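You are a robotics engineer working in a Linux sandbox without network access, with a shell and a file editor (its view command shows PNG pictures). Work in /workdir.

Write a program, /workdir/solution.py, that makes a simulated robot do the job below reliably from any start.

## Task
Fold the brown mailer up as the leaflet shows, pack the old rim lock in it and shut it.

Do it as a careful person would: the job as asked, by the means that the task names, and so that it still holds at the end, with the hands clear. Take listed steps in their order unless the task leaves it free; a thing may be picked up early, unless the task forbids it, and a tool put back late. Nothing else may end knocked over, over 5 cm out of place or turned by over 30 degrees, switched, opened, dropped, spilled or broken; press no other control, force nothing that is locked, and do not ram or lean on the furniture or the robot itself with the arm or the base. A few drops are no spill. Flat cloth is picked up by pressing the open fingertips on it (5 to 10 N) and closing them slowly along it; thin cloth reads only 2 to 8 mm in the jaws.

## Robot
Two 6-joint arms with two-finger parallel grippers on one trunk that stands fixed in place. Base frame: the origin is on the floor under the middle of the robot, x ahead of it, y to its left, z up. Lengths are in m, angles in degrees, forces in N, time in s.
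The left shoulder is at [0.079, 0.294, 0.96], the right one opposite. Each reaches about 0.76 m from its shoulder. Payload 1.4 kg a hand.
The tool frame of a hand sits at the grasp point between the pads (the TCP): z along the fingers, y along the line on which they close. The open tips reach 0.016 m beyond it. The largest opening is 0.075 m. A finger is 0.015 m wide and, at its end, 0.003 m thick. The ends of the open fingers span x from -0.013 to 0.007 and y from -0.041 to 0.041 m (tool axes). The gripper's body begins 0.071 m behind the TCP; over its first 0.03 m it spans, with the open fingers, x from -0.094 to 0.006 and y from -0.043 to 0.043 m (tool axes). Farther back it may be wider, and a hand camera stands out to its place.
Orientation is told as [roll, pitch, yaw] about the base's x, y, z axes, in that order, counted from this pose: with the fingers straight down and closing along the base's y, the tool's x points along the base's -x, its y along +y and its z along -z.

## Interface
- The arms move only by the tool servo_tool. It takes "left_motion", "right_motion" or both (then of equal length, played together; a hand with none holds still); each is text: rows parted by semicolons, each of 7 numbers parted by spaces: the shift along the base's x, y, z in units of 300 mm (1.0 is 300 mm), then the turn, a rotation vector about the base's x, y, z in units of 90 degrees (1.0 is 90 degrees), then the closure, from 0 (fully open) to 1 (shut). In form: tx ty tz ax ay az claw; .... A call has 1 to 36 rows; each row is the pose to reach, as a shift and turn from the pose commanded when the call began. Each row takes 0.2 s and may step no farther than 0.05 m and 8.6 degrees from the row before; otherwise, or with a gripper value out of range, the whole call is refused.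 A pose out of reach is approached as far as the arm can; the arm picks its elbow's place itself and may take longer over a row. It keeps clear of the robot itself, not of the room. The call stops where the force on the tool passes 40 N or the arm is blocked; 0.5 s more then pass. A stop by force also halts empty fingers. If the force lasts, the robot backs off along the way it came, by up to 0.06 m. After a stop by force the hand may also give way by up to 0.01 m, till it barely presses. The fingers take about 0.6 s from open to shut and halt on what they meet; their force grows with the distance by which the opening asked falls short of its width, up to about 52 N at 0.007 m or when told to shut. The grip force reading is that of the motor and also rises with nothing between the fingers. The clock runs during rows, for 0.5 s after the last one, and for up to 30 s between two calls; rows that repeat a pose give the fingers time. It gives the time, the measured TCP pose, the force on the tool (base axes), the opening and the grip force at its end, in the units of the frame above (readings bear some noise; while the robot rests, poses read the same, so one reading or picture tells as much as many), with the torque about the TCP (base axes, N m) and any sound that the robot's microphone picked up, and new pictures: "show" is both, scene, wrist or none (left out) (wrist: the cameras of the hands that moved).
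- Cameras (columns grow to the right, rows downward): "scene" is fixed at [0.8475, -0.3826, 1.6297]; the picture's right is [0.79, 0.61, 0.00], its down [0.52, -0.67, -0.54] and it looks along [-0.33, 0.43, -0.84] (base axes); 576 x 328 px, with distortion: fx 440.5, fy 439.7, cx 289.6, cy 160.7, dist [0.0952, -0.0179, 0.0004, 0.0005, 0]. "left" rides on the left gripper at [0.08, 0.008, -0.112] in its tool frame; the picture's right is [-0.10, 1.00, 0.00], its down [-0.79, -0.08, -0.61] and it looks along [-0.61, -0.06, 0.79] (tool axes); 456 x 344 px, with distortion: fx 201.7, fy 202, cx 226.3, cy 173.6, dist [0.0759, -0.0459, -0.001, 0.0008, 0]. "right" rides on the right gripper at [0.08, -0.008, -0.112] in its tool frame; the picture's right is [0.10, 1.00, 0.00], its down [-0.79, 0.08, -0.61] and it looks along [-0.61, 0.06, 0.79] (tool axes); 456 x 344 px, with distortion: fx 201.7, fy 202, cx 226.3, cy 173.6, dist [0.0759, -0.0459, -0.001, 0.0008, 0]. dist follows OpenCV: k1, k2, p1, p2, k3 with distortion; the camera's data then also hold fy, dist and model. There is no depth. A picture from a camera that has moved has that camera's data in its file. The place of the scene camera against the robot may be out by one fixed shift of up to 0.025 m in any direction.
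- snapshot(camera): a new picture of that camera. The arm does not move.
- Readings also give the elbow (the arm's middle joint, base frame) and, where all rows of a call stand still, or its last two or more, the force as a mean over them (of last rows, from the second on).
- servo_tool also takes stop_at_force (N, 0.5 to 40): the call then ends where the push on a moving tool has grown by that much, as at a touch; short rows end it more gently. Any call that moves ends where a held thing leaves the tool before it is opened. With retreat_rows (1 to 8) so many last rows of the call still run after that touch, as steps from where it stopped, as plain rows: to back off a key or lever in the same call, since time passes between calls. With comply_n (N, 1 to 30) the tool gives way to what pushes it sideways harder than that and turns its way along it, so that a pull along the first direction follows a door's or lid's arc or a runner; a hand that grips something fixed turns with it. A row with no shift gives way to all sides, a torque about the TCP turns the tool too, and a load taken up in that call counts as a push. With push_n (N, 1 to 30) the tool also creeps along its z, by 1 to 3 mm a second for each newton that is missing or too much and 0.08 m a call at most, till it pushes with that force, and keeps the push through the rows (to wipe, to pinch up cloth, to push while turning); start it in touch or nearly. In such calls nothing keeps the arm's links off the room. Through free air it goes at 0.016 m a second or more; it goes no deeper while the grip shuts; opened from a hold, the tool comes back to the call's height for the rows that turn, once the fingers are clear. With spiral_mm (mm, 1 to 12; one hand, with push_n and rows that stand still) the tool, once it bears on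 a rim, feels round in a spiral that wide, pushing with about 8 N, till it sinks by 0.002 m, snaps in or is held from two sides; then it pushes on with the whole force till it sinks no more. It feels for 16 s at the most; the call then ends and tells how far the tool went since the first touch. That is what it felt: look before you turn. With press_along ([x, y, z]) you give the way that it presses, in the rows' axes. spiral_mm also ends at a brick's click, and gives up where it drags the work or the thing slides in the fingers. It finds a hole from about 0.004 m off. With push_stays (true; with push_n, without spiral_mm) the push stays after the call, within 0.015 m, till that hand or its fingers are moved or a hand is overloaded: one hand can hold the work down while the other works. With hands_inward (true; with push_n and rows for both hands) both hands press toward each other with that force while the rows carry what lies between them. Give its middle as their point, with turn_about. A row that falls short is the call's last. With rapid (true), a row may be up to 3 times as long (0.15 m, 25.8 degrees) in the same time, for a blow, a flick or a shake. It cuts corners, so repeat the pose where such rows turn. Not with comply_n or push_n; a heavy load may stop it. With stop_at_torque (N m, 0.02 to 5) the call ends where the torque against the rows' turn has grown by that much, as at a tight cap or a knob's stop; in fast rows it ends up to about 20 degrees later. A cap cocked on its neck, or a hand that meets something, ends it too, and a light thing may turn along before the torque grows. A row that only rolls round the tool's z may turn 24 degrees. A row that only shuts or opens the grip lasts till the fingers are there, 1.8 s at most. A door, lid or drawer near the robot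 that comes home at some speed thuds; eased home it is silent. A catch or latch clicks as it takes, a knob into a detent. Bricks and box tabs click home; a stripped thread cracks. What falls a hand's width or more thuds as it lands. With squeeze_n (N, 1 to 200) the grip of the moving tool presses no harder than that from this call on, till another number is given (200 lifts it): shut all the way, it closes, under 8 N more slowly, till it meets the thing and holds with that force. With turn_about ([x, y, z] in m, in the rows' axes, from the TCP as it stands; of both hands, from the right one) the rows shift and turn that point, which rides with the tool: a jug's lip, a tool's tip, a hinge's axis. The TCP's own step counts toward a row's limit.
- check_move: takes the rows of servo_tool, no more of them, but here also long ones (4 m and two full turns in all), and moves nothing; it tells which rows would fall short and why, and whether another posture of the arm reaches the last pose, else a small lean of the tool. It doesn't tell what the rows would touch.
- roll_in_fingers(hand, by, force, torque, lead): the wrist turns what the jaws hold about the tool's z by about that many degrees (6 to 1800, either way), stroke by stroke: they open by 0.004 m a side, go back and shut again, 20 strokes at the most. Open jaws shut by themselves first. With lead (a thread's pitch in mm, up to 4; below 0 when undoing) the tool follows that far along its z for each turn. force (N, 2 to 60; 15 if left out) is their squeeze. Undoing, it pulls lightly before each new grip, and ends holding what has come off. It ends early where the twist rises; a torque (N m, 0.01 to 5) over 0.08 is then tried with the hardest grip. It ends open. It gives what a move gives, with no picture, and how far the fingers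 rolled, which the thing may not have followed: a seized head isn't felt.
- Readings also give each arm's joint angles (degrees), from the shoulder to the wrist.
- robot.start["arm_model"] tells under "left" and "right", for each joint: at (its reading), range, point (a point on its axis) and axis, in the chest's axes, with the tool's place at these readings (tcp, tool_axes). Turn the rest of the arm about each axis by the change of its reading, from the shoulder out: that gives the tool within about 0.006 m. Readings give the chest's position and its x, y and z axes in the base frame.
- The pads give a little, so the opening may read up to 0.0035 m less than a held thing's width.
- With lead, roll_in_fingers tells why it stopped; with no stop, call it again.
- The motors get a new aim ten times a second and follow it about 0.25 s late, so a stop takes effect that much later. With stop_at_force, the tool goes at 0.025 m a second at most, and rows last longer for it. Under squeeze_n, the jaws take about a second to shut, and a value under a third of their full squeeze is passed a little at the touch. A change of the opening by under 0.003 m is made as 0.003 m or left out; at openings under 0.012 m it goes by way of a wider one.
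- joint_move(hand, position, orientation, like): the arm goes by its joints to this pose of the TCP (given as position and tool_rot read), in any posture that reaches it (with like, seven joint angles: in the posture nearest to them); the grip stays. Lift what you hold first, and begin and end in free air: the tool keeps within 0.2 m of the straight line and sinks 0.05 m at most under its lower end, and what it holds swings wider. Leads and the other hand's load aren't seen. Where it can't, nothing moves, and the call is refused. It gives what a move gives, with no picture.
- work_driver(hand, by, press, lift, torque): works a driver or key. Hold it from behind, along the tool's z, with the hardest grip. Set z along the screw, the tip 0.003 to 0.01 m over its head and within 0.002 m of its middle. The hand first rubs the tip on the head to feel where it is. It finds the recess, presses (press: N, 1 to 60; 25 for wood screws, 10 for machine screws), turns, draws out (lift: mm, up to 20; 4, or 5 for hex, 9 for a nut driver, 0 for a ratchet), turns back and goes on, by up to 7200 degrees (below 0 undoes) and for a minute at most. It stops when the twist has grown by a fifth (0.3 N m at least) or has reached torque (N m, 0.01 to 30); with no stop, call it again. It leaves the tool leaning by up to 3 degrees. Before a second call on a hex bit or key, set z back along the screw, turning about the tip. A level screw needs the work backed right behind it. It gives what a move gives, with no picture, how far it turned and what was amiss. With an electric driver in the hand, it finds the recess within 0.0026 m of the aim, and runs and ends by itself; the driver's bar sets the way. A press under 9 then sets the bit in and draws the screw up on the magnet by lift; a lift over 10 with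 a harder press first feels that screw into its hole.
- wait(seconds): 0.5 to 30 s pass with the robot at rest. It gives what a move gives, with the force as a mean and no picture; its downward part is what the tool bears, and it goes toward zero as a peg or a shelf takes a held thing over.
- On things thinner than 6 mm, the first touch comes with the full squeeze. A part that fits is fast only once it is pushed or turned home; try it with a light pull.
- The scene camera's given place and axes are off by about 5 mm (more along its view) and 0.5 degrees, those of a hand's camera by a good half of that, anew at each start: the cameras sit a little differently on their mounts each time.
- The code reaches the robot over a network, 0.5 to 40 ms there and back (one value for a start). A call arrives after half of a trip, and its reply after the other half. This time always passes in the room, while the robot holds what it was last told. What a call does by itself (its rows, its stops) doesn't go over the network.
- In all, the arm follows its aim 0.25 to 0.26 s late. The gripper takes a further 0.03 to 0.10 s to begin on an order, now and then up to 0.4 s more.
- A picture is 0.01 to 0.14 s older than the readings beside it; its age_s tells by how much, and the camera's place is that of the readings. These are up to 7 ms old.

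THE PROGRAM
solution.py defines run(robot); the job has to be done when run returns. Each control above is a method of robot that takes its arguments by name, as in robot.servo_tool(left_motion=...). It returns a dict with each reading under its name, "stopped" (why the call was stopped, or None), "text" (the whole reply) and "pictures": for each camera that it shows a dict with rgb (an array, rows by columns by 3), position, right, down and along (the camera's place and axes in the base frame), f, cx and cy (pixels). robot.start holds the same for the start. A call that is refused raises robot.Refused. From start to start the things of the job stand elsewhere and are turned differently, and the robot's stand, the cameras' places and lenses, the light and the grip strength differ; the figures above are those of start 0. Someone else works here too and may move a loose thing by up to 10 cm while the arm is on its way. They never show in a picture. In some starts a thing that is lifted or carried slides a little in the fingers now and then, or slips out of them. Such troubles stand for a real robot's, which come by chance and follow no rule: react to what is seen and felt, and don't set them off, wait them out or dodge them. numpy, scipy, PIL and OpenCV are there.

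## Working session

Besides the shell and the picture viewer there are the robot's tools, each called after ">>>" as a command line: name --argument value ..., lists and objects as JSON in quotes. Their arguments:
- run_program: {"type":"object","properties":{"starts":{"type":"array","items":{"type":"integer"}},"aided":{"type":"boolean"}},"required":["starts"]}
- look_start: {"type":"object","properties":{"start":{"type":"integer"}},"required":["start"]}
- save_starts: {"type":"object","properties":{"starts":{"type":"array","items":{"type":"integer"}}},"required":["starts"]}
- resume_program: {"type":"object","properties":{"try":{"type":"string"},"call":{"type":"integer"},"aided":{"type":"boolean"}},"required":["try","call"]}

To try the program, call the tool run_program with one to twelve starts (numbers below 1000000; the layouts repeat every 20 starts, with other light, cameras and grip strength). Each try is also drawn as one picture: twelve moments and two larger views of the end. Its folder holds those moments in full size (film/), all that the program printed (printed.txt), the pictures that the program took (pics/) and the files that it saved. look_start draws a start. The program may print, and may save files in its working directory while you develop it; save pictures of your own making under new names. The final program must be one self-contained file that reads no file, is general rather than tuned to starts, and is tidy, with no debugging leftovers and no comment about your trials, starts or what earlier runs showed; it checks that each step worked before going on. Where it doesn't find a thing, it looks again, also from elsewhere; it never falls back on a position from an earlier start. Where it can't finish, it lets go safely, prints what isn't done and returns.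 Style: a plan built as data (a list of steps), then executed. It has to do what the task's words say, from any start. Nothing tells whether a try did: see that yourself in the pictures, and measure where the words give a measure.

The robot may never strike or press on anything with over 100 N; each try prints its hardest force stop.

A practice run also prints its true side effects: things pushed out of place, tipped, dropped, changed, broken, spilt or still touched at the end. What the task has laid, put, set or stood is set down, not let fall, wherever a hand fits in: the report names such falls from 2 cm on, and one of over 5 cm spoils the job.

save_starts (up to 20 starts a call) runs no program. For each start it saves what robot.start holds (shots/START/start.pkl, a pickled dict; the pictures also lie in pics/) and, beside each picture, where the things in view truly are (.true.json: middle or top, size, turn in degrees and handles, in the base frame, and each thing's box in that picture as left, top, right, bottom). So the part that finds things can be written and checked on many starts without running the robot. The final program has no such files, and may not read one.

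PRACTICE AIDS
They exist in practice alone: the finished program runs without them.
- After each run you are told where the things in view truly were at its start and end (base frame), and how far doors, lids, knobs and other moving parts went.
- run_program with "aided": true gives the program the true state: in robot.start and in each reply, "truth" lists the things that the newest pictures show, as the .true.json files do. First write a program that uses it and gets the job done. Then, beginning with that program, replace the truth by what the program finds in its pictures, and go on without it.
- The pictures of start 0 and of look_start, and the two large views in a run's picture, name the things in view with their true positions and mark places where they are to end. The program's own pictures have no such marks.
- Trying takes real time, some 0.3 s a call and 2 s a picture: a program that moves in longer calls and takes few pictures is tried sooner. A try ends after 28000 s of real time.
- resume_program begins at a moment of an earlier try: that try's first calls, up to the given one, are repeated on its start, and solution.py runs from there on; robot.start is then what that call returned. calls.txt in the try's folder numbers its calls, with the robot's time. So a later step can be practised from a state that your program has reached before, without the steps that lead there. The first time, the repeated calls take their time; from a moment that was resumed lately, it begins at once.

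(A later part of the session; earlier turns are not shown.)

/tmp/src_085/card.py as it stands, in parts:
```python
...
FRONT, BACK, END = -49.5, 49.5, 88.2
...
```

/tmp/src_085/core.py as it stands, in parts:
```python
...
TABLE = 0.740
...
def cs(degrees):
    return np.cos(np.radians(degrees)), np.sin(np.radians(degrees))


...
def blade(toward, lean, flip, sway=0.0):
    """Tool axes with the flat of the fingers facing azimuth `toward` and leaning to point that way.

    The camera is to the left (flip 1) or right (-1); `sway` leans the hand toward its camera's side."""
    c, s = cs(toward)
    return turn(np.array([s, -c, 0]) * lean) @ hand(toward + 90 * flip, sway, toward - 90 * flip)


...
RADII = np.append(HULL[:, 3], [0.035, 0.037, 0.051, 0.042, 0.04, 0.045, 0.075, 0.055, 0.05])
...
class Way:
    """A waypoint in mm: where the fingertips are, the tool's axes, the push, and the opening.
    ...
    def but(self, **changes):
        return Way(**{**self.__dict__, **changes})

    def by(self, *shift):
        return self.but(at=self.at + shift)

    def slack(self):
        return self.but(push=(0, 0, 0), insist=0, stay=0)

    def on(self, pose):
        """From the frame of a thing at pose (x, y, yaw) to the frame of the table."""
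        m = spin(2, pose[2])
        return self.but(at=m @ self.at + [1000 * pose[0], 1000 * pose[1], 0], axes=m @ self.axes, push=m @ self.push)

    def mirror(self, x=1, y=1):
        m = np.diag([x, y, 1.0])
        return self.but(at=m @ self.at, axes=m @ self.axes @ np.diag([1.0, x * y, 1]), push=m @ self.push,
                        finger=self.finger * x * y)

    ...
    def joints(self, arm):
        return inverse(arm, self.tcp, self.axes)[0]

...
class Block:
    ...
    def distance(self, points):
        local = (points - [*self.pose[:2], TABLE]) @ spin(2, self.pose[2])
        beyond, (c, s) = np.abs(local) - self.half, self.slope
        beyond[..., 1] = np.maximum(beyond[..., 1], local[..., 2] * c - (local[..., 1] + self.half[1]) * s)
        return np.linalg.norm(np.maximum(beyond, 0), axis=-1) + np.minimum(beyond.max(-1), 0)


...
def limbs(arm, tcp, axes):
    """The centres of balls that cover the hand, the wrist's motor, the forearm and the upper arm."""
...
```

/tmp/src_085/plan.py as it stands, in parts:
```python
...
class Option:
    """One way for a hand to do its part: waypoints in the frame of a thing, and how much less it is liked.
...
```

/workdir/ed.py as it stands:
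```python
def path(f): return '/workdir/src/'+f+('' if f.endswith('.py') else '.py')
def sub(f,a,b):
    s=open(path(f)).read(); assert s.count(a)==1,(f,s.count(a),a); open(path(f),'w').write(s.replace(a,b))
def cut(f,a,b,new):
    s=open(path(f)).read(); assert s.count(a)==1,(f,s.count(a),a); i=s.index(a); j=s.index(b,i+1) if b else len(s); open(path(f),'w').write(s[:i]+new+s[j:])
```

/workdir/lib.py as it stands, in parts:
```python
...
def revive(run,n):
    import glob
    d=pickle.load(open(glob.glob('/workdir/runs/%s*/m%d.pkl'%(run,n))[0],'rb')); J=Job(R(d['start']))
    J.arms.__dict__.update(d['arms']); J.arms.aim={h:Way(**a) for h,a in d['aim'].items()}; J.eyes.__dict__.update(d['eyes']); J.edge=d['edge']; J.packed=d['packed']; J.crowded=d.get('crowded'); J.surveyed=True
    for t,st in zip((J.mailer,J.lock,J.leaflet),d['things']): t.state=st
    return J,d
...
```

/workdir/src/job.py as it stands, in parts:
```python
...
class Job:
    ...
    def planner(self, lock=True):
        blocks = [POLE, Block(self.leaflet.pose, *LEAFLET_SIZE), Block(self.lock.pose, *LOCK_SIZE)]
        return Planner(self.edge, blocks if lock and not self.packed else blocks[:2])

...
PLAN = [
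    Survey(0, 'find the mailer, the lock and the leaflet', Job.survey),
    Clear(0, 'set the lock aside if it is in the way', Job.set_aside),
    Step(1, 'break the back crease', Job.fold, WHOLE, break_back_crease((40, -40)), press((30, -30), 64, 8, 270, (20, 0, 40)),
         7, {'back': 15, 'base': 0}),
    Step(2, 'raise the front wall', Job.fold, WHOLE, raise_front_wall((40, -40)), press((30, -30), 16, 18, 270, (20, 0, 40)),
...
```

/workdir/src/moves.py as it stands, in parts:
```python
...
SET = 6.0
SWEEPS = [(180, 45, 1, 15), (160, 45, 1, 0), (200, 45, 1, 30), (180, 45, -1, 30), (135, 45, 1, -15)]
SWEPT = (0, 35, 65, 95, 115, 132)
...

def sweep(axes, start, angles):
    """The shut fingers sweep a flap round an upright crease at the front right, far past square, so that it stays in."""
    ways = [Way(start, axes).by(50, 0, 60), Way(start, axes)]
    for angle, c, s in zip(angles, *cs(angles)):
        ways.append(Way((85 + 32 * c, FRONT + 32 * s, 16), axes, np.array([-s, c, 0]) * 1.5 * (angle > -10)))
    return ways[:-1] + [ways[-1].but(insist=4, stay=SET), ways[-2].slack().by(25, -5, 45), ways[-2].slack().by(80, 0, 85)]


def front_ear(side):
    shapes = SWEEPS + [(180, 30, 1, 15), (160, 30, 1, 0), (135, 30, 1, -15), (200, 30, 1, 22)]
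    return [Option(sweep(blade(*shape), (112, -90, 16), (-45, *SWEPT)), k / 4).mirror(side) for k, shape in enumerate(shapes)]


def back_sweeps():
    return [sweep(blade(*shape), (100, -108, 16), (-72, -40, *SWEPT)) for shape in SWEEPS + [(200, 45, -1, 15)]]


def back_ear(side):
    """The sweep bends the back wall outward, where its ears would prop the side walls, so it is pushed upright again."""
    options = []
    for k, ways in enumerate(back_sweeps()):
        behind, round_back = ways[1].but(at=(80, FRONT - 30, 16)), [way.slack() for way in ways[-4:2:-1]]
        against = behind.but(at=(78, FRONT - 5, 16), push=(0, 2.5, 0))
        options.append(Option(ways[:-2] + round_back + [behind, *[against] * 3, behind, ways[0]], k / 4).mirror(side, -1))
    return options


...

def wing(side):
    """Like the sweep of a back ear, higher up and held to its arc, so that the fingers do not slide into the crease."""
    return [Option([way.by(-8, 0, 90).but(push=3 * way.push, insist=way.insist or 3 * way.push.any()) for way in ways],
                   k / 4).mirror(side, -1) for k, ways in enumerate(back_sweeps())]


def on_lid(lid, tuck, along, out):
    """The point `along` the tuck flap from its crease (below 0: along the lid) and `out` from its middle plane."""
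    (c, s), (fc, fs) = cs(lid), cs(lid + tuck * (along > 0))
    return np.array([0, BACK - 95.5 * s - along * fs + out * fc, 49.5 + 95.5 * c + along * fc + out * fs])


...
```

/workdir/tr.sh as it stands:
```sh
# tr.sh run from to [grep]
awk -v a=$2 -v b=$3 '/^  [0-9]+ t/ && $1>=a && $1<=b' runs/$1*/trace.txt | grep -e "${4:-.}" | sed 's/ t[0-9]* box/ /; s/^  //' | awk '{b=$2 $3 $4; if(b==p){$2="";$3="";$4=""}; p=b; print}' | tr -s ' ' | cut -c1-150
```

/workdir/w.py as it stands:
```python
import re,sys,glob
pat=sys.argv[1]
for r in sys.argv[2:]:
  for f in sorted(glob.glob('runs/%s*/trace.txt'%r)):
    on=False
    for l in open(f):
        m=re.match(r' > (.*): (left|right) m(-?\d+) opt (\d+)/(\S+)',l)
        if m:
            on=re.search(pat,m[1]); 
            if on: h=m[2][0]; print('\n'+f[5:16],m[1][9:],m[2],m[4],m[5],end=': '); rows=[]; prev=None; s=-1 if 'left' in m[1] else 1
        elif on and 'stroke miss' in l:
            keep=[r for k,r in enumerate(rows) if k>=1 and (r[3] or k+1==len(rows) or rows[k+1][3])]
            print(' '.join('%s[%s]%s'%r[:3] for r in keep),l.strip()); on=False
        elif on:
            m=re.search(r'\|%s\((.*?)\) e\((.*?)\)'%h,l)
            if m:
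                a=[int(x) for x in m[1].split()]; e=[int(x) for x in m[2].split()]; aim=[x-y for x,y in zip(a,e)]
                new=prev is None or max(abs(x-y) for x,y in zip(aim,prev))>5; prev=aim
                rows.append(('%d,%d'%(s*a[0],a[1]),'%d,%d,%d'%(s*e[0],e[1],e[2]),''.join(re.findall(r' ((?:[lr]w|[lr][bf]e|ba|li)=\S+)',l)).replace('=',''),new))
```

```bash
cd /workdir; python w.py "back ear" 088_start26 088_start34 088_start28 088_start30 085_start33; bash tr.sh 088_start34 322 345 | cut -c1-150
```

```text
088_start26 left back ear in left 3 4: 100,117[0,0,0] 88,60[17,21,12]ba117lbe3 87,60[9,20,12] 156,131[1,0,0]ba124li-30lbe-8 stroke miss 25

088_start26 left back ear in left 3 4: 100,117[1,0,-1] 63,36[-1,1,1]ba82lbe141 62,36[-1,2,1] 151,120[1,0,-3]ba88lbe83 stroke miss 2

088_start26 right back ear in right 5 0: 152,118[2,-2,0] 97,115[0,-3,0] 60,36[-1,0,0]ba83rbe146 60,36[-1,0,0] 147,117[1,-2,0]rbe86 stroke miss 1

088_start34 left back ear in left 3 4: 144,104[0,0,-1] 94,101[0,-2,-1] 89,53[12,24,7]ba96lbe29 87,51[10,22,7] 161,117[1,0,-1]lbe5 stroke miss 25

088_start34 right back ear in right 3 0: 154,99[-1,-1,1] 106,97[-1,-1,1] 91,48[10,24,12]ba97rbe23 88,47[8,22,12] 168,108[1,-2,-2]ba92rbe5 stroke miss 26

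088_start34 right back ear in right 3 0: 107,94[-1,-2,-2] 66,15[-4,1,2]ba80rbe149 68,15[-2,1,1] 159,95[1,-1,-2]ba90rbe87 stroke miss 2

088_start34 left back ear in left 5 4: 144,102[0,-1,0] 94,105[0,2,0] 58,22[-1,2,1]ba83lbe139 57,24[-2,3,1]lbe142 145,105[1,0,-1]ba87lbe83 stroke miss 4

088_start28 right back ear in right 3 0: 100,108[3,-2,-2] 58,29[-3,1,2]ba83rbe147 60,29[-1,1,1] 146,115[1,0,-5]ba86rfe75rbe84 stroke miss 2

088_start28 left back ear in left 5 8: 147,112[-2,-3,-3] 100,111[-1,1,0] 62,29[-3,1,1]lbe148 61,29[-3,1,1] 153,110[2,0,1]ba81lbe87 stroke miss 3

088_start30 left back ear in right 1 4: 92,114[-1,1,0] 57,38[-2,3,0]ba84lbe149 57,37[-2,2,0] 146,117[-1,0,1]ba93li-18lbe86 stroke miss 3

088_start30 right back ear in left 1 0: 149,122[1,0,-1] 98,119[0,2,0] 62,45[-3,4,-1]ba86rbe156 64,42[-1,0,1] 151,126[-1,1,1]ba93rbe85 stroke miss 1

085_start33 left back ear in left 3 19: 158,98[1,1,-1] 106,98[0,0,0] 87,46[14,23,12]ba110lbe14 86,43[12,21,11] 160,106[1,-1,1]ba94lbe5 stroke miss 27

085_start33 left back ear in left 3 19: 105,96[-1,-1,0] 68,19[0,3,2]ba82lbe143 67,17[-1,1,1] 155,101[1,0,2]ba86lfe83lbe83 stroke miss 2

085_start33 right back ear in right 3 0: 95,100[1,-2,-1] 58,21[-1,2,2]ba83rbe140 58,21[-1,2,2] 141,106[0,0,-2]ba89rbe82 stroke miss 3
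323 (448 56 -84) |l(-188 -70 256) e(0 1 1) w75 
324 |r(30 -60 91) e(1 -1 1) w74
328 |r(30 -60 15) e(1 0 0) w74
329 |r(30 -60 15) e(0 0 0) w74
330 (449 56 -84) |r(31 -62 12) e(1 -1 -3) w2 fr=89
331 |r(31 -62 10) e(1 -2 -5) w2
332 |l(-144 104 75) e(0 0 -1) w0
336 |l(-94 101 15) e(0 -2 -1) w0
337 (439 37 -86) |l(-89 53 23) e(-12 24 7) w0 |r(30 -63 10) e(17 -14 -5) w2 fr=93 ba=96 lbe=29
338 |l(-88 52 23) e(-11 23 7) w0
339 |l(-87 52 23) e(-10 23 7) w0
340 |l(-87 52 23) e(-10 23 7) w0
341 |l(-87 52 23) e(-10 23 7) w0
342 |l(-87 51 23) e(-10 22 7) w0
343 (437 39 -84) |l(-161 117 75) e(-1 0 -1) w0 |r(30 -62 10) e(15 -15 -5) w2 lbe=5
344 |l(-162 117 75) e(-1 0 0) w0
345 |l(-162 117 75) e(-1 0 0) w0
```

```bash
cd /workdir; cat > a_.py <<'E'
from ed import *
cut('moves','def sweep(','def front_ear','''def sweep(axes, start, angles, force=1.5, insist=0, reach=32):
    """The shut fingers sweep a flap round an upright crease at the front right, far past square, so that it stays in."""
    ways = [Way(start, axes).by(50, 0, 60), Way(start, axes)]
    for angle, c, s in zip(angles, *cs(angles)):
        way = Way((85 + min(32 * c, reach), FRONT + 32 * s, 16), axes, np.array([-s, c, 0]) * force, insist=insist)
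        ways.append(way.slack() if angle < 0 else way)
    return ways[:-1] + [ways[-1].but(insist=4, stay=SET), ways[-2].slack().by(25, -5, 45), ways[-2].slack().by(80, 0, 85)]


''')
cut('moves','def back_sweeps','def back_ear','''def back_sweeps(reach=32):
    """Sweeps that are held to their arc, so that the fingers do not slide along the flap into its crease."""
    return [sweep(blade(*shape), (100, -108, 16), (-72, -40, *SWEPT), 2.3, 3.5, reach)
            for shape in SWEEPS + [(200, 45, -1, 15)]]


''')
cut('moves','def wing(','def on_lid','''def wing(side):
    """Like the sweep of a back ear, higher up and nearer to the crease."""
    return [Option([way.by(-8, 0, 90) for way in ways], k / 4).mirror(side, -1) for k, ways in enumerate(back_sweeps(26))]


''')
E
python a_.py; bash tr.sh 088_start28 150 185 | cut -c1-140; grep -E "MARK" runs/088_start2[68]/out.txt runs/088_start34/out.txt | awk '{printf "%s %s/%s; ",$1,$2,$5}' | sed 's/runs.088_start//g; s/.out.txt:MARK//g'
```

```text
151 (313 221 -5) |r(30 -19 96) e(-2 -2 3) w0 
155 (312 219 -5) |r(31 -15 14) e(-2 0 -1) w0 tilt=0
156 (313 221 -4) |r(30 -19 4) e(-2 -1 1) w0 fr=56
157 |l(31 266 110) e(0 0 0) w0
161 |l(31 265 33) e(0 5 20) w0
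163 |l(29 264 31) e(-2 -2 -2) w0
164 |l(29 263 31) e(-2 -2 -2) w0
165 |l(22 279 119) e(-3 -1 0) w0
167 |r(29 -14 10) e(-1 1 0) w0
168 |r(29 -14 10) e(-1 1 0) w0
169 (313 222 -5) |r(40 -34 88) e(1 -2 -5) w0 tilt=13
170 |l(-37 158 129) e(-3 0 -1) w75
171 |r(-42 -143 248) e(4 0 0) w75
175 |r(33 -16 94) e(1 1 1) w0
179 (313 220 -5) |r(30 -16 16) e(-2 -1 1) w0 tilt=3
180 (313 222 -4) |r(31 -20 4) e(-1 -2 1) w0 tilt=0
181 |l(32 266 109) e(0 0 -1) w0
185 |l(35 266 21) e(4 6 8) w0
26 0/0; 26 24/1; 26 68/2; 26 112/3; 26 160/4; 26 208/4; 26 236/4; 26 263/4; 26 288/4; 26 314/5; 26 348/5; 26 381/7; 26 411/8; 26 483/8; 26 539/8; 26 595/8; 26 651/8; 28 0/0; 28 23/1; 28 113/2; 28 150/3; 28 171/3; 28 229/4; 28 275/4; 28 302/4; 28 327/4; 28 354/5; 28 390/5; 28 424/7; 28 474/8; 28 525/8; 28 581/8; 28 637/8; 28 693/8; 34 0/0; 34 23/1; 34 185/2; 34 225/3; 34 275/4; 34 322/4; 34 351/4; 34 383/4; 34 411/4; 34 436/4; 34 483/5; 34 516/5; 34 549/7; 34 614/8; 34 660/8; 34 709/9; 34 750/10; 34 791/11; 
```

```bash
cd /workdir; python - <<'E'
import cv2,numpy as np
cv2.imwrite('/tmp/v.png',np.vstack([cv2.imread('/workdir/runs/088_start28/looks/%s.jpg'%n) for n in ('0160',)]))
E
cat > a_.py <<'E'
from lib import *
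J,d=revive('088_start28',150); st=PLAN[4]; o=st.work[6]; p=J.mailer.pose; print(st.name,p,J.leaflet.pose)
B=J.planner().blocks
for w in o.ways[:3]:
    w=w.on(p); L=limbs('left',w.tcp,w.axes); print(w.joints('left'),(1000*(B[1].distance(L)-RADII)).round(),(1000*(L[:,2]-TABLE-RADII)).round()[11:])
    print(L[11:16].round(3).tolist())
E
python a_.py
```

```text
raise the back wall [ 0.3  0.2 -4. ] [  0.4   0.7 -17.2]
[-40.6  43.   76.7  74.8  61.8 -45.6] [117. 102.  88.  62. 105.  81.  71. 120. 118.  69. 147.  13.  20.  94. 156. 219. 268. 290. 312. 324.] [212. 238. 292. 328. 360. 378. 366. 319. 257.]
[[0.432, 0.619, 0.987], [0.435, 0.622, 1.015], [0.396, 0.588, 1.083], [0.362, 0.559, 1.11], [0.322, 0.525, 1.14]]
[-40.1  51.7  85.   57.6  61.7 -45. ] [ 81.  65.  51.  25.  68.  45.  35.  84.  81.  32. 110. -23. -16.  38.  91. 152. 205. 233. 281. 308.] [115. 141. 195. 243. 289. 321. 324. 296. 244.]
[[0.432, 0.614, 0.89], [0.435, 0.616, 0.918], [0.396, 0.583, 0.986], [0.368, 0.56, 1.025], [0.337, 0.534, 1.069]]
[-35.8  44.3  95.4  52.3  60.7 -40.3] [123. 107.  93.  67. 110.  87.  77. 126. 123.  74. 152.  22.  30.  83. 136. 196. 248. 276. 314. 326.] [132. 158. 210. 259. 307. 342. 347. 316. 255.]
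[[0.433, 0.569, 0.907], [0.435, 0.571, 0.935], [0.391, 0.539, 1.001], [0.364, 0.519, 1.041], [0.333, 0.497, 1.087]]
```

View /tmp/v.png

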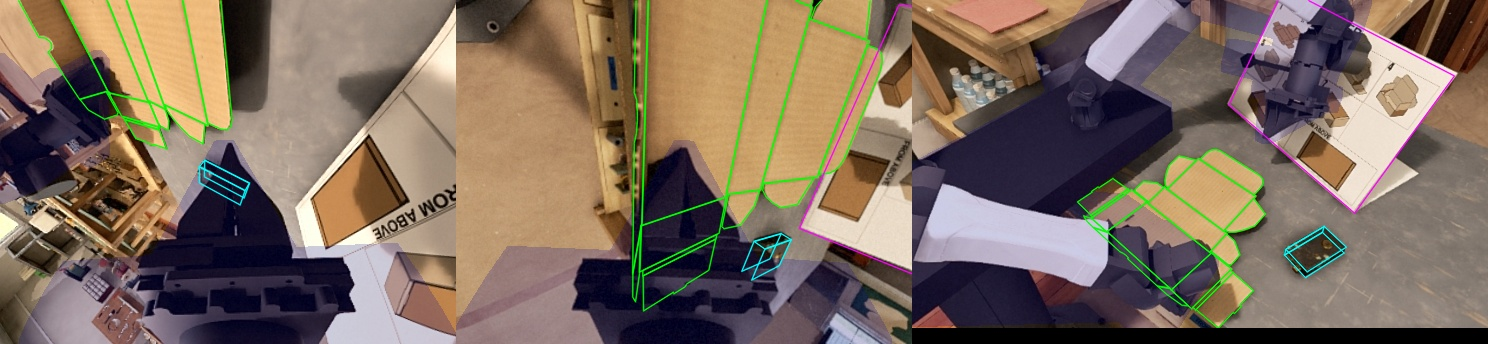

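```bash
cd /workdir; wc -l src/*; cat b.sh; cat src/core* 
```

```text
   114 src/card.py
   275 src/core.py
   113 src/dbg.py
   283 src/eye.py
   621 src/job.py
   251 src/moves.py
   280 src/plan.py
   149 src/rig.py
  2086 total
#!/bin/bash
# b.sh final | b.sh UPTO [state]
cd /workdir; cat src/core.py src/rig.py src/card.py src/eye.py src/plan.py src/moves.py src/job.py > solution.py
if [ "$1" != final ]; then cat src/dbg.py >> solution.py; echo "UPTO=${1:-11}; LIMIT=${LIMIT:-1500}; FINE=${FINE:-0}; COUNT=${COUNT:-99}; STATES=[$([ -n "$2" ] && echo "'$(ls -d /workdir/runs/$2*)/m$3.pkl'")]" >> solution.py; fi
python -m py_compile solution.py
import collections
import contextlib
import functools
import itertools
import math
import re

import cv2
import numpy as np
from scipy.spatial import cKDTree
from scipy.spatial.transform import Rotation

SIDE = {'left': 1, 'right': -1}
OTHER = {'left': 'right', 'right': 'left'}
TABLE = 0.740
OPEN = 75.0
DOWN = np.diag([-1.0, 1.0, -1.0])


def cs(degrees):
    return np.cos(np.radians(degrees)), np.sin(np.radians(degrees))


def spin(axis, degrees):
    """Rotation matrices about the x (0), y (1) or z (2) axis."""
    c, s = cs(np.asarray(degrees, float))
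    m = np.zeros(c.shape + (3, 3))
    i, j = (axis + 1) % 3, (axis + 2) % 3
    m[..., axis, axis] = 1
    m[..., i, i] = m[..., j, j] = c
    m[..., j, i], m[..., i, j] = s, -s
    return m


def turn(vector):
    return Rotation.from_rotvec(np.radians(vector)).as_matrix()


def turn_of(matrix):
    return Rotation.from_matrix(matrix).as_rotvec(degrees=True)


def apply(matrix, vector):
    return (matrix @ np.asarray(vector, float)[..., None])[..., 0]


def unit(vector):
    vector = np.asarray(vector, float)
    return vector / max(np.linalg.norm(vector), 1e-9)


def wrap(degrees):
    return (degrees + 180) % 360 - 180


def hand(camera, lean=0.0, toward=0.0):
    """Tool axes: the camera faces azimuth `camera`, then the fingers lean to point `toward`."""
    c, s = cs(toward)
    return turn(np.array([s, -c, 0]) * lean) @ spin(2, camera - 180) @ DOWN


def blade(toward, lean, flip, sway=0.0):
    """Tool axes with the flat of the fingers facing azimuth `toward` and leaning to point that way.

    The camera is to the left (flip 1) or right (-1); `sway` leans the hand toward its camera's side."""
    c, s = cs(toward)
    return turn(np.array([s, -c, 0]) * lean) @ hand(toward + 90 * flip, sway, toward - 90 * flip)


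# ---------------------------------------------------------------- the arms

UPPER, FORE, WRIST, BEND = 0.2639, 0.2523, 0.074, 13.77
WRIST_AT = np.array([-0.0442, 0, -0.1662])
TIP = np.array([0.0005, 0, 0.0155])
LIMITS = np.array([[-148, 95], [-88, 118], [2, 142], [-88, 88], [2, 178], [-118, 118]], float)
STIFFNESS = np.array([80, 80, 80, 10, 10, 10.0])
LEAD = 0.1
STICTION = np.array([0.25, 0.7, 0.43, 0.4, 0.4, 0.35])
BALLS = np.array([[0, 0, 0, .012], [-.022, 0, -.065, .04], [-.065, 0, -.08, .035], [-.05, 0, -.112, .04],
                  [-.044, 0, -.174, .035], [.085, 0, -.123, .02], [-.004, .05, -.057, .011], [-.004, -.05, -.057, .011],
                  [-.078, .045, -.069, .018], [-.078, -.045, -.069, .018]])
HULL = np.array([[0, 0, .005, .008], [-.012, 0, -.025, .02], [-.022, 0, -.065, .03], [-.078, .022, -.073, .022],
                 [-.078, -.022, -.073, .022], [-.044, 0, -.118, .03], [-.045, 0, -.16, .038], [.086, 0, -.121, .019],
                 [.042, 0, -.122, .012], [-.011, .04, -.078, .012], [-.011, -.04, -.078, .012]])
JAWS = np.array([(x, y * side, z, r) for side in (1, -1)
                 for x, y, z, r in ((0, .04, .008, .01), (-.012, .046, -.028, .016), (-.025, .05, -.062, .018), (-.068, .05, -.065, .018))])
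RADII = np.append(HULL[:, 3], [0.035, 0.037, 0.051, 0.042, 0.04, 0.045, 0.075, 0.055, 0.05])


def forward(arm, q):
    """TCP, tool axes, and a point on and the direction of each joint's axis."""
    s = SIDE[arm]
    q = np.moveaxis(np.asarray(q, float), -1, 0)
    swing = spin(2, -s * q[0])
    base = np.broadcast_to([0.06, 0.3 * s, 0.96], swing.shape[:-1])
    shoulder = base + 0.02 * swing[..., 0]
    elbow = shoulder + UPPER * (swing @ spin(1, q[1]))[..., 2]
    knuckle = elbow + FORE * (swing @ spin(1, q[1] + q[2] - BEND))[..., 2]
    pitched = swing @ spin(1, q[1] + q[2] + q[3])
    wrist = knuckle + WRIST * pitched[..., 2]
    axes = pitched @ spin(0, -s * (q[4] - 90)) @ spin(2, -s * q[5])
    across = swing[..., 1]
    return (wrist - axes @ WRIST_AT, axes, np.stack([base, shoulder, elbow, knuckle, wrist, wrist], -2),
            np.stack([-s * swing[..., 2], across, across, across, -s * pitched[..., 0], -s * axes[..., 2]], -2))


def inverse(arm, tcp, axes):
    """Joint angles, and by how much the arm is short of being stretched out."""
    s = SIDE[arm]
    w = tcp + axes @ WRIST_AT - [0.06, 0.3 * s, 0.96]
    swing = np.degrees(np.arctan2(w[..., 1], w[..., 0]))
    m = spin(2, -swing) @ axes
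    pitch = np.degrees(np.arctan2(m[..., 0, 2], m[..., 2, 2])) % 360
    m = spin(1, -pitch) @ m
    yaw = np.degrees(np.arctan2(-m[..., 1, 2], m[..., 2, 2]))
    m = spin(0, -yaw) @ m
    roll = np.degrees(np.arctan2(m[..., 1, 0], m[..., 0, 0]))
    c, n = cs(pitch)
    r, z = np.hypot(w[..., 0], w[..., 1]) - 0.02 - WRIST * n, w[..., 2] - WRIST * c
    far = np.hypot(r, z)
    e = np.arccos(np.clip((far ** 2 - UPPER ** 2 - FORE ** 2) / (2 * UPPER * FORE), -1, 1))
    q1 = np.degrees(np.arctan2(r, z) - np.arctan2(FORE * np.sin(e), UPPER + FORE * np.cos(e)))
    q2 = np.degrees(e) + BEND
    return np.stack([-s * swing, q1, q2, pitch - q1 - q2, 90 - s * yaw, -s * roll], -1), UPPER + FORE - far


def deflection(arm, q, point, force):
    """How far the soft joints must be commanded past q to push with `force` at `point`."""
    _, _, origins, axes = forward(arm, q)
    return np.degrees(apply(np.cross(axes, point[..., None, :] - origins), force) / STIFFNESS)


def give(arm, way):
    """How many mm the fingertips give for each newton, as a matrix."""
    _, _, origins, axes = forward(arm, way.joints(arm))
    levers = np.cross(axes, way.point - origins)
    return 1000 * levers.T @ (levers / STIFFNESS[:, None])


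def balls(shape, tcp, axes):
    return tcp[..., None, :] + shape[..., :3] @ np.swapaxes(axes, -1, -2)


def margin(arm, tcp, axes, gap=OPEN, point=None, force=None):
    """Room in mm before a pose meets the arm's reach or strength, a joint's end or the robot's body."""
    q, slack = inverse(arm, tcp, axes)
    if force is not None and np.any(force):
        q, real = q + deflection(arm, q, point, force), forward(arm, q)[0]
        tcp, axes = forward(arm, q)[:2]
        slack = np.minimum(slack, (LEAD + 0.028 - np.linalg.norm(tcp - real, axis=-1)) / 2)
    at = balls(BALLS + np.multiply.outer(np.subtract(gap, OPEN) / 3000, np.sign(BALLS) * (0, 1, 0, 0)), tcp, axes)
    dx, dz = at[..., 0] - 0.153, np.maximum(at[..., 2] - 0.855, 0.805 - at[..., 2])
    plate = np.hypot(np.maximum(dx, 0), np.maximum(dz, 0)) + np.minimum(np.maximum(dx, dz), 0) - BALLS[:, 3] - 0.018
    shoulder = np.linalg.norm(at - [0.06, 0.3 * SIDE[arm], 0.96], axis=-1) - BALLS[:, 3] - 0.08
    ends = np.minimum(q - LIMITS[:, 0], LIMITS[:, 1] - q).min(-1)
    return np.minimum.reduce([2000 * (slack - 0.003), 1000 * np.minimum(plate, shoulder).min(-1), 3 * (ends - 2)])


def apart(one, two):
    """Room in mm between two hands, each given as (tcp, axes)."""
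    a, b = balls(HULL, *one), balls(HULL, *two)
    gaps = np.linalg.norm(a[..., :, None, :] - b[..., None, :, :], axis=-1) - HULL[:, 3, None] - HULL[:, 3]
    return 1000 * gaps.min((-1, -2))


class Way:
    """A waypoint in mm: where the fingertips are, the tool's axes, the push, and the opening.

    `finger` is -1 or 1 to place one fingertip at the point, 0 to place the middle between them.
    The hand may push up to `insist` newtons harder to get there, and then `stay` so many seconds."""

    def __init__(self, at, axes, push=(0, 0, 0), gap=0.0, finger=0.0, insist=0.0, stay=0.0):
        self.at, self.axes, self.push = np.array(at, float), axes, np.array(push, float)
        self.gap, self.finger, self.insist, self.stay = gap, finger, insist, stay

    def but(self, **changes):
        return Way(**{**self.__dict__, **changes})

    def by(self, *shift):
        return self.but(at=self.at + shift)

    def slack(self):
        return self.but(push=(0, 0, 0), insist=0, stay=0)

    def on(self, pose):
        """From the frame of a thing at pose (x, y, yaw) to the frame of the table."""
        m = spin(2, pose[2])
        return self.but(at=m @ self.at + [1000 * pose[0], 1000 * pose[1], 0], axes=m @ self.axes, push=m @ self.push)

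    def mirror(self, x=1, y=1):
        m = np.diag([x, y, 1.0])
        return self.but(at=m @ self.at, axes=m @ self.axes @ np.diag([1.0, x * y, 1]), push=m @ self.push,
                        finger=self.finger * x * y)

    def about(self, centre, vector):
        m = turn(vector)
        return self.but(at=m @ (self.at - centre) + centre, axes=m @ self.axes)

    def toward(self, other, t):
        def mix(name):
            return getattr(self, name) * (1 - t) + getattr(other, name) * t
        axes = turn(turn_of(other.axes @ self.axes.T) * t) @ self.axes
        return Way(mix('at'), axes, mix('push'), mix('gap'), mix('finger'))

    def holding(self, tcp, axes):
        """The same waypoint with the tool at this pose."""
        point = tcp + axes @ (TIP + [0, self.finger * self.gap / 2000, 0])
        return self.but(at=(point - [0, 0, TABLE]) * 1000, axes=axes)

    def joints(self, arm):
        return inverse(arm, self.tcp, self.axes)[0]

    @property
    def point(self):
        return self.at / 1000 + [0, 0, TABLE]

    @property
    def tcp(self):
        return self.point - self.axes @ (TIP + [0, self.finger * self.gap / 2000, 0])


class Block:
    """A box on the table that the hands and the mailer keep away from. Its front may rise at a slope."""

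    def __init__(self, pose, length, width, height, slope=90):
        self.pose, self.half, self.slope = np.array(pose, float), np.array([length / 2, width / 2, height]), cs(slope)

    def distance(self, points):
        local = (points - [*self.pose[:2], TABLE]) @ spin(2, self.pose[2])
        beyond, (c, s) = np.abs(local) - self.half, self.slope
        beyond[..., 1] = np.maximum(beyond[..., 1], local[..., 2] * c - (local[..., 1] + self.half[1]) * s)
        return np.linalg.norm(np.maximum(beyond, 0), axis=-1) + np.minimum(beyond.max(-1), 0)


def placed(points, poses):
    """Points (n, 3) in metres, seen from each of the poses (x, y, yaw)."""
    poses = np.atleast_2d(poses)
    return np.asarray(points) @ np.swapaxes(spin(2, poses[:, 2]), -1, -2) + (poses * [1, 1, 0])[:, None]


def room(arm, ways, poses, blocks=()):
    """The least margin along the ways, for each pose (x, y, yaw) of the frame they are given in."""
    poses = np.atleast_2d(poses)
    tcp, axes = stack(ways, poses)
    least = margin(arm, tcp, axes, [way.gap for way in ways], placed([way.point for way in ways], poses),
                   placed([way.push for way in ways], poses * [0, 0, 1])).min(-1)
    some = least > -20
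    at = limbs(arm, tcp[some], axes[some])[..., :14, :]
    for block in blocks:
        least[some] = np.minimum(least[some], 1000 * (block.distance(at) - RADII[:14]).min((-1, -2)))
    return least


def stack(ways, poses=None):
    """The tool's poses at these waypoints, if need be for each pose of the frame they are given in."""
    tcp, axes = np.array([way.tcp for way in ways]), np.array([way.axes for way in ways])
    return (tcp, axes) if poses is None else (placed(tcp, poses), spin(2, poses[:, 2])[:, None] @ axes)


def limbs(arm, tcp, axes):
    """The centres of balls that cover the hand, the wrist's motor, the forearm and the upper arm."""
    _, _, origins, directions = forward(arm, inverse(arm, tcp, axes)[0])
    shoulder, elbow, knuckle, wrist = (origins[..., k, :] for k in range(1, 5))
    motor, fore = SIDE[arm] * directions[..., 4, :], (elbow - knuckle) / FORE
    ridge = np.cross(directions[..., 2, :], fore)
    centres = [wrist + 0.07 * motor + 0.1 * (wrist - knuckle), wrist + 0.067 * motor - 0.28 * (wrist - knuckle), knuckle]
    centres += [knuckle + along * fore + up * ridge for along, up in ((.051, .013), (.109, .028), (.165, .036), (.222, .038))]
    centres += [elbow + t * (shoulder - elbow) for t in (0.2, 0.55)]
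    return np.concatenate([balls(HULL, tcp, axes), np.stack(centres, -2)], -2)


def arms_apart(left, right):
    """Room in mm between the whole arms, each given as (tcp, axes) in the base frame."""
    gaps = np.linalg.norm(limbs('left', *left)[..., None, :] - limbs('right', *right)[..., None, :, :], axis=-1)
    return 1000 * (gaps - RADII[:, None] - RADII).min((-1, -2)) - 10
```

```bash
cd /workdir; cat src/plan*
```

```text
# ---------------------------------------------------------------- planning

AMPLE, ENOUGH = 25.0, 8.0
STEPS, LEG = (0.025, 0.025, 15.0), 0.06
NEIGHBOURS = [(1, 0, 0), (-1, 0, 0), (0, 1, 0), (0, -1, 0), (0, 0, 1), (0, 0, -1)]
LENS, SIGHT = np.array([0.08, 0, -0.112]), np.array([-0.34, 0, 0.94])
GAZES = np.array([hand(camera, lean, toward) for camera in range(0, 360, 30) for lean in (0, 15, 30, 45)
                  for toward in range(0, 360 if lean else 1, 30)])


def footprint(*half):
    """Points on the table within an outline, of which one half is given in mm."""
    return spread(both(*half), 50) / 1000 + (0, 0, TABLE)


BASE = footprint((88, -49), (88, 49))
WHOLE = footprint((110, -97), (193, -45), (193, 45), (131, 80), (116, 173), (73, 236))
WALLED = footprint((131, -65), (193, -45), (193, 45), (131, 80))
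TRAY = footprint((92, -55), (105, 90))


class Option:
    """One way for a hand to do its part: waypoints in the frame of a thing, and how much less it is liked.

    A hand that holds the mailer `keeps` some creases at these angles."""

    def __init__(self, ways, cost=0.0, **keeps):
        self.ways, self.cost, self.keeps = ways, cost, keeps
        picks = np.unique(np.linspace(0, len(ways) - 1, 9).round().astype(int))
        hardest = [way.but(push=way.push + way.insist * unit(way.push)) for way in ways if way.stay]
        self.keys, self.below = [ways[k] for k in picks] + hardest, [way for way in ways if way.at[2] < 0]

    def mirror(self, x=1, y=1):
        return Option([way.mirror(x, y) for way in self.ways], self.cost)


class Grasp:
    """The options of each hand that takes part in sliding the mailer, and whether they can turn it.

    The mailer `follows` this share of the hands' way along x, along y and in yaw."""

    def __init__(self, hands, cost, turns=True, follows=(1, 1, 1)):
        self.hands = {arm: tuple(options) for arm, options in hands.items()}
        self.cost, self.turns, self.follows = cost, turns, follows


def smoothed(route):
    """The poses of a route with its corners rounded."""
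    route = np.array(route)
    route[:, 2] = np.unwrap(route[:, 2], period=360)
    for _ in range(3):
        route[1:-1] = (route[:-2] + 2 * route[1:-1] + route[2:]) / 4
    return route


def off_line(points, a, b):
    """How far points lie from the line of sight from a to b."""
    along = np.clip(((points - a) * (b - a)).sum(-1, keepdims=True) / ((b - a) ** 2).sum(-1, keepdims=True), 0, 1)
    return np.linalg.norm(points - a - along * (b - a), axis=-1)


def spare(arm, ways, poses, card):
    """Room in mm between an arm at these waypoints, with what it may hold, and the mailer at each of the poses."""
    at = (limbs(arm, *stack(ways)) - (poses * (1, 1, 0))[:, None, None]) @ spin(2, poses[:, 2])[:, None]
    gaps = cKDTree(card).query(at, distance_upper_bound=0.1)[0] - np.maximum(RADII, 0.055)
    return np.minimum(1000 * gaps.min((1, 2)), AMPLE)


def bettered(best, *columns):
    """Row by row the better of two tables, whose first column is the score."""
    rows = np.column_stack(np.broadcast_arrays(*columns))
    return np.where(rows[:, :1] > best[:, :1], rows, best)


class Planner:
    """Finds where the mailer must lie, and which hand does what, for a step to be within reach."""

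    def __init__(self, edge, blocks):
        self.edge, self.blocks = edge, blocks

    def inside(self, points):
        """How far points lie from the table's edge, in mm."""
        return 1000 * (points[..., :2] @ self.edge[:2] - self.edge[2])

    def toll(self, poses, shape):
        """How much it is disliked that the mailer lies near other things, under the robot or over the table's edge."""
        points, over = placed(shape, poses), -self.inside(placed(BASE, poses)).min(-1)
        gaps = [1000 * block.distance(points).min(-1) for block in self.blocks] + [1000 * points[..., 0].min(-1) - 100]
        toll = np.maximum(15 - np.array(gaps), 0).sum(0) / 2 + np.maximum(over + 5, 0) / 10
        return toll + np.maximum(over - 40, 0) + np.maximum(45 - self.inside(points.mean(1)), 0)

    def grid(self, pose):
        """Poses all over the reachable table, with `pose` among them, and its index."""
        lines = [at + step * np.arange(math.ceil((low - at) / step), math.ceil((high - at) / step))
                 for at, step, low, high in zip(pose, STEPS, np.minimum(pose, (0.22, -0.25, pose[2] - 180)),
                                                np.maximum(pose + 1e-6, (0.6, 0.46, pose[2] + 179)))]
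        index = tuple(np.abs(line - at).argmin() for line, at in zip(lines, pose))
        return np.stack(np.meshgrid(*lines, indexing='ij'), -1), index

    def trips(self, pose, shape, grasps, most=180):
        """The poses that the mailer can be slid to, what that costs, and a function that gives a trip's first leg."""
        grid, start = self.grid(pose)
        poses = grid.reshape(-1, 3)
        tolls = self.toll(poses, shape)
        near = np.flatnonzero((tolls < 10 + tolls.reshape(grid.shape[:3])[start]) & (np.abs(poses[:, 2] - pose[2]) <= most))
        best = functools.cache(lambda arm, options: self.holds(arm, options, poses[near]).max(0))
        margins = np.array([np.min([best(*pair) for pair in grasp.hands.items()], 0) for grasp in grasps])
        toll = np.full((len(grasps), len(poses)), np.inf, np.float32)
        toll[:, near] = np.where(margins > 0, 0.5 + np.maximum(15 - margins, 0) / 5 + tolls[near] / 2, np.inf)
        toll = toll.reshape(-1, *grid.shape[:3])
        change, turning = np.array([(6 + grasp.cost, 0 if grasp.turns else np.inf) for grasp in grasps],
                                   np.float32).T[..., None, None, None]
        change = np.where(np.isfinite(toll), change, np.inf)
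        cost, loose = np.full_like(toll, np.inf), np.full(grid.shape[:3], np.inf, np.float32)
        loose[start] = 0
        for _ in range(80):
            wide = np.pad(cost, ((0, 0), (1, 1), (1, 1), (0, 0)), constant_values=np.inf)
            before = np.minimum.reduce([wide[:, 2:, 1:-1], wide[:, :-2, 1:-1], wide[:, 1:-1, 2:], wide[:, 1:-1, :-2],
                                        np.roll(cost, 1, 3) + turning, np.roll(cost, -1, 3) + turning, loose + change])
            if np.array_equal(cost, before + toll):
                break
            cost = before + toll
            loose = np.minimum(loose, cost.min(0))

        def first_leg(index, goal):
            at = np.unravel_index(index, loose.shape)
            while True:
                k, route = cost[(slice(None), *at)].argmin(), [goal]
                while True:
                    steps = [(at[0] + i, at[1] + j, (at[2] + n) % loose.shape[2]) for i, j, n in NEIGHBOURS
                             if 0 <= at[0] + i < loose.shape[0] and 0 <= at[1] + j < loose.shape[1]
                             and (grasps[k].turns or not n)]
                    step = min(steps, key=lambda entry: cost[k][entry])
                    if loose[at] + change[k][at] <= cost[k][step]:
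                        break
                    at = step
                    route.insert(0, grid[at])
                if at == start:
                    return self.along(grasps[k], smoothed([pose, *(route[1:] or route)]))
                goal = grid[at]

        return poses, cost.min(0).ravel(), first_leg

    def along(self, grasp, route):
        """The options of a grasp that take the mailer farthest along a route, the hands' route, and where it gets to."""
        route[:, 2] = route[:, 2] if grasp.turns else route[0, 2]
        route = np.array([np.interp(np.arange(0, len(route) - 0.9, 0.5), range(len(route)), line) for line in route.T]).T
        led = route[0] + (route - route[0]) / grasp.follows
        tips = [options[0].ways[-1].point for options in grasp.hands.values()]
        slip = 1000 * np.linalg.norm(placed(tips, led) - placed(tips, route), axis=-1).max(-1)
        holds = [[(option, margins) for option, margins in zip(options, self.holds(arm, options, led))]
                 for arm, options in grasp.hands.items()]
        ranked = []
        for options, margins in (zip(*choice) for choice in itertools.product(*holds)):
            least = np.where(slip < 36, np.min(margins, 0), -99)
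            if len(options) > 1 and least[0] > -5:
                ends = (stack(option.ways[::3], led) for option in options)
                least = np.minimum(least, arms_apart(*ends).min(-1))
            least = np.minimum.accumulate(np.minimum(least, AMPLE))
            ranked.append((5 * (least > 0).sum() + least.mean() - sum(option.cost for option in options), options, least))
        _, options, least = max(ranked, key=lambda entry: entry[0])
        last = max((least > -3).sum() - 1, 1)
        return dict(zip(grasp.hands, options)), led[last:0:-2][::-1], route[last]

    def margins(self, arm, options, poses):
        near = np.hypot(poses[:, 0] - 0.06, poses[:, 1] - 0.3 * SIDE[arm]) < 0.8
        margins = np.full((len(options), len(poses)), -99.0)
        if near.any():
            margins[:, near] = [np.minimum(room(arm, option.keys + option.below, poses[near], self.blocks),
                                           self.off_edge(option.below, poses[near])) for option in options]
        return margins

    def off_edge(self, ways, poses):
        """Room in mm between the table's edge and fingers that reach below the table top."""
        if not ways:
            return np.inf
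        at = placed(balls(HULL[:2], *stack(ways)).reshape(-1, 3), poses)
        out = -self.inside(at)
        return (np.hypot(np.maximum(out, 0), 1000 * np.maximum(at[..., 2] - TABLE, 0)) - np.tile((15, 20), len(ways))).min(-1)

    def holds(self, arm, options, poses):
        """Like `margins`, but fingers that press down must also be over the table."""
        ends = [option.ways[-1] for option in options]
        over = self.inside(placed([way.point for way in ends], poses)).T
        return np.minimum(self.margins(arm, options, poses), over - [[way.gap / 2 if way.push[2] else -99] for way in ends])

    def rank(self, work, hold, poses):
        """For each pose the best (score, margin, working arm, its option, the other arm's option if it holds)."""
        best = np.full((len(poses), 5), -999.0)
        clear = np.array([[apart(stack(a.keys), stack(b.ways[-1:])).min() + 5 for b in hold] or [AMPLE] for a in work])
        cost = np.add.outer([a.cost for a in work], [b.cost for b in hold] or [0])
        for side, arm in enumerate(SIDE):
            one = self.margins(arm, work, poses)
            two = self.holds(OTHER[arm], hold, poses) if hold else [AMPLE]
            for i, j in itertools.product(range(len(work)), range(len(two))):
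                least = np.minimum(np.minimum(one[i], two[j]), min(clear[i, j], AMPLE))
                some = np.flatnonzero((least - cost[i, j] > best[:, 0]) & (least > -5))
                least = least[some]
                if hold and len(some):
                    ends = stack(work[i].keys[::2], poses[some]), stack(hold[j].ways[-1:], poses[some])
                    least = np.minimum(least, arms_apart(*ends[::SIDE[arm]]).min(-1) + 5)
                best[some] = bettered(best[some], least - cost[i, j], least, side, i, j)
        return best

    def rank_transfer(self, takes, source, puts, poses, card):
        """Like `rank`, for one hand that takes a thing at `source` and puts it down, held alike, in the mailer."""
        best = np.full((len(poses), 5), -999.0)
        for (side, arm), (j, take) in itertools.product(enumerate(SIDE), enumerate(takes)):
            reach = min(room(arm, take.ways, source, self.blocks)[0], AMPLE)
            if reach > -5:
                clear = np.minimum(spare(arm, [way.on(source) for way in take.ways[::2]], poses, card), reach)
                for i in (j, j ^ 1):
                    least = np.minimum(room(arm, puts[i].ways, poses, self.blocks), clear)
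                    best = bettered(best, least - take.cost, least, side, i, j)
        return best

    def rank_drag(self, options, source, goal, poses, card):
        """Like `rank`, for one hand that drags a thing from `source` to `goal`, clear of the mailer."""
        best, ends = np.full((len(poses), 5), -999.0), np.array([source, source + LEG * unit(goal - source)])
        reach = np.array([self.margins(arm, options, ends).min(-1) for arm in SIDE])
        for side, i in np.argwhere(reach >= min(reach.max() - 3, AMPLE)):
            ways = [options[i].ways[2].on(pose) for pose in np.linspace(source, goal, 3)]
            least = spare(list(SIDE)[side], ways, poses, card) + min(reach[side, i] + 10, 0) * 99
            best = bettered(best, least - options[i].cost, least, side, i, 0)
        return best

    def aside(self, grasps, source, poses, card):
        """The arm, the grasp and the pose with which a thing is put well away from where it lies and from the mailer."""
        spots, best = poses * (1, 1, 0) + (0, 0, TABLE), (0, None, None, None)
        gaps = [block.distance(spots) for block in self.blocks] + [self.inside(spots) / 1000, poses[:, 0] - 0.2]
        gaps += [cKDTree(card).query(spots)[0], np.linalg.norm((poses - source)[:, :2], axis=1)]
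        for arm in SIDE if len(poses) else ():
            reach = np.minimum(self.margins(arm, grasps, poses), self.margins(arm, grasps, source[None]))
            score = np.where(reach > 0, 1000 * np.min(gaps, 0) - 90 + np.minimum(reach, AMPLE), 0)
            k, index = np.unravel_index(score.argmax(), score.shape)
            best = max(best, (score.max(), arm, grasps[k], poses[index]), key=lambda entry: entry[0])
        return best[1:]

    def clearance(self, arm, q, other, card):
        """Room in mm round an arm with joint angles q, given the other hand's pose and points on the mailer."""
        tcp, axes = forward(arm, q)[:2]
        at, radii = np.concatenate([limbs(arm, tcp, axes), balls(JAWS, tcp, axes)], -2), np.append(RADII, JAWS[:, 3])
        gaps = [block.distance(at) for block in self.blocks]
        gaps += [np.where(self.inside(at) > -60, at[..., 2] - TABLE, 1), card.query(at, distance_upper_bound=0.2)[0] - 0.005]
        return np.minimum.reduce([1000 * (np.min(gaps, 0) - radii).min(-1), 3 * margin(arm, tcp, axes) + 6,
                                  arms_apart(*((tcp, axes), other)[::SIDE[arm]]) - 25])

    def route(self, arm, a, b, other, card):
        """Joint angles along a free way from a to b, and the least room on it."""
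        card, random, t = cKDTree(card), np.random.default_rng(0), np.linspace(0, 1, 25)[:, None]
        shapes = np.stack([3 * t * (1 - t) ** 2, 3 * t * t * (1 - t)])
        allowance = np.maximum(35 - self.clearance(arm, np.array([a, b]), other, card), 0) * np.hstack([1 - t, t]) ** 6
        bends, best = np.zeros((1, 2, 1, 6)), (-np.inf,)
        for scatter in (30, 30, 20, 12, 6, 0):
            paths = a + (b - a) * t + (bends * shapes).sum(1)
            least = np.minimum(self.clearance(arm, paths, other, card) + allowance.sum(1), 30).min(-1)
            score = least - np.abs(np.diff(paths, axis=1)).sum((1, 2)) / 40
            k = score.argmax()
            best = max(best, (score[k], least[k], paths[k], bends[k]), key=lambda entry: entry[0])
            if best[1] >= 30 and not best[3].any():
                break
            bends = best[3] + random.normal(0, scatter, (120, 2, 1, 6))
        touch = arms_apart(*(forward(arm, best[2][6:])[:2], other)[::SIDE[arm]]).min()
        return best[2], min(best[1], 3 * touch + 12)

    def perches(self, arm, target, others, card, scene):
        """Joint angles with which the hand's camera sees a point, and how well each keeps out of the way."""
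        axes, far = np.repeat(GAZES, 3, 0), np.tile([[0.31], [0.38], [0.45]], (len(GAZES), 1))
        tcp = target - far * (axes @ SIGHT) - axes @ LENS
        some = (margin(arm, tcp, axes) > 12) & ((axes @ SIGHT)[:, 2] < -0.55)
        tcp, axes, tall, card = tcp[some], axes[some], card[card[:, 2] > target[2] + 0.04], cKDTree(card)
        q, lens = inverse(arm, tcp, axes)[0], (tcp + axes @ LENS)[:, None]
        least = np.min([self.clearance(arm, q, other, card) for other in zip(*others)], 0)
        sight = off_line(limbs(OTHER[arm], others[0][0], others[1][0]), lens, target).min(-1, initial=0.15)
        shade = off_line(limbs(arm, tcp, axes), scene, target).min(-1, initial=0.17)
        screen = off_line(tall, lens, target).min(-1, initial=0.05) * (target[2] == TABLE)
        score = 3 * np.minimum(least - 35, 0) + 200 * (sight + shade + 4 * screen) - np.maximum(q[:, 0] - 45, 0) / 2
        return q[least > 5], score[least > 5]
```

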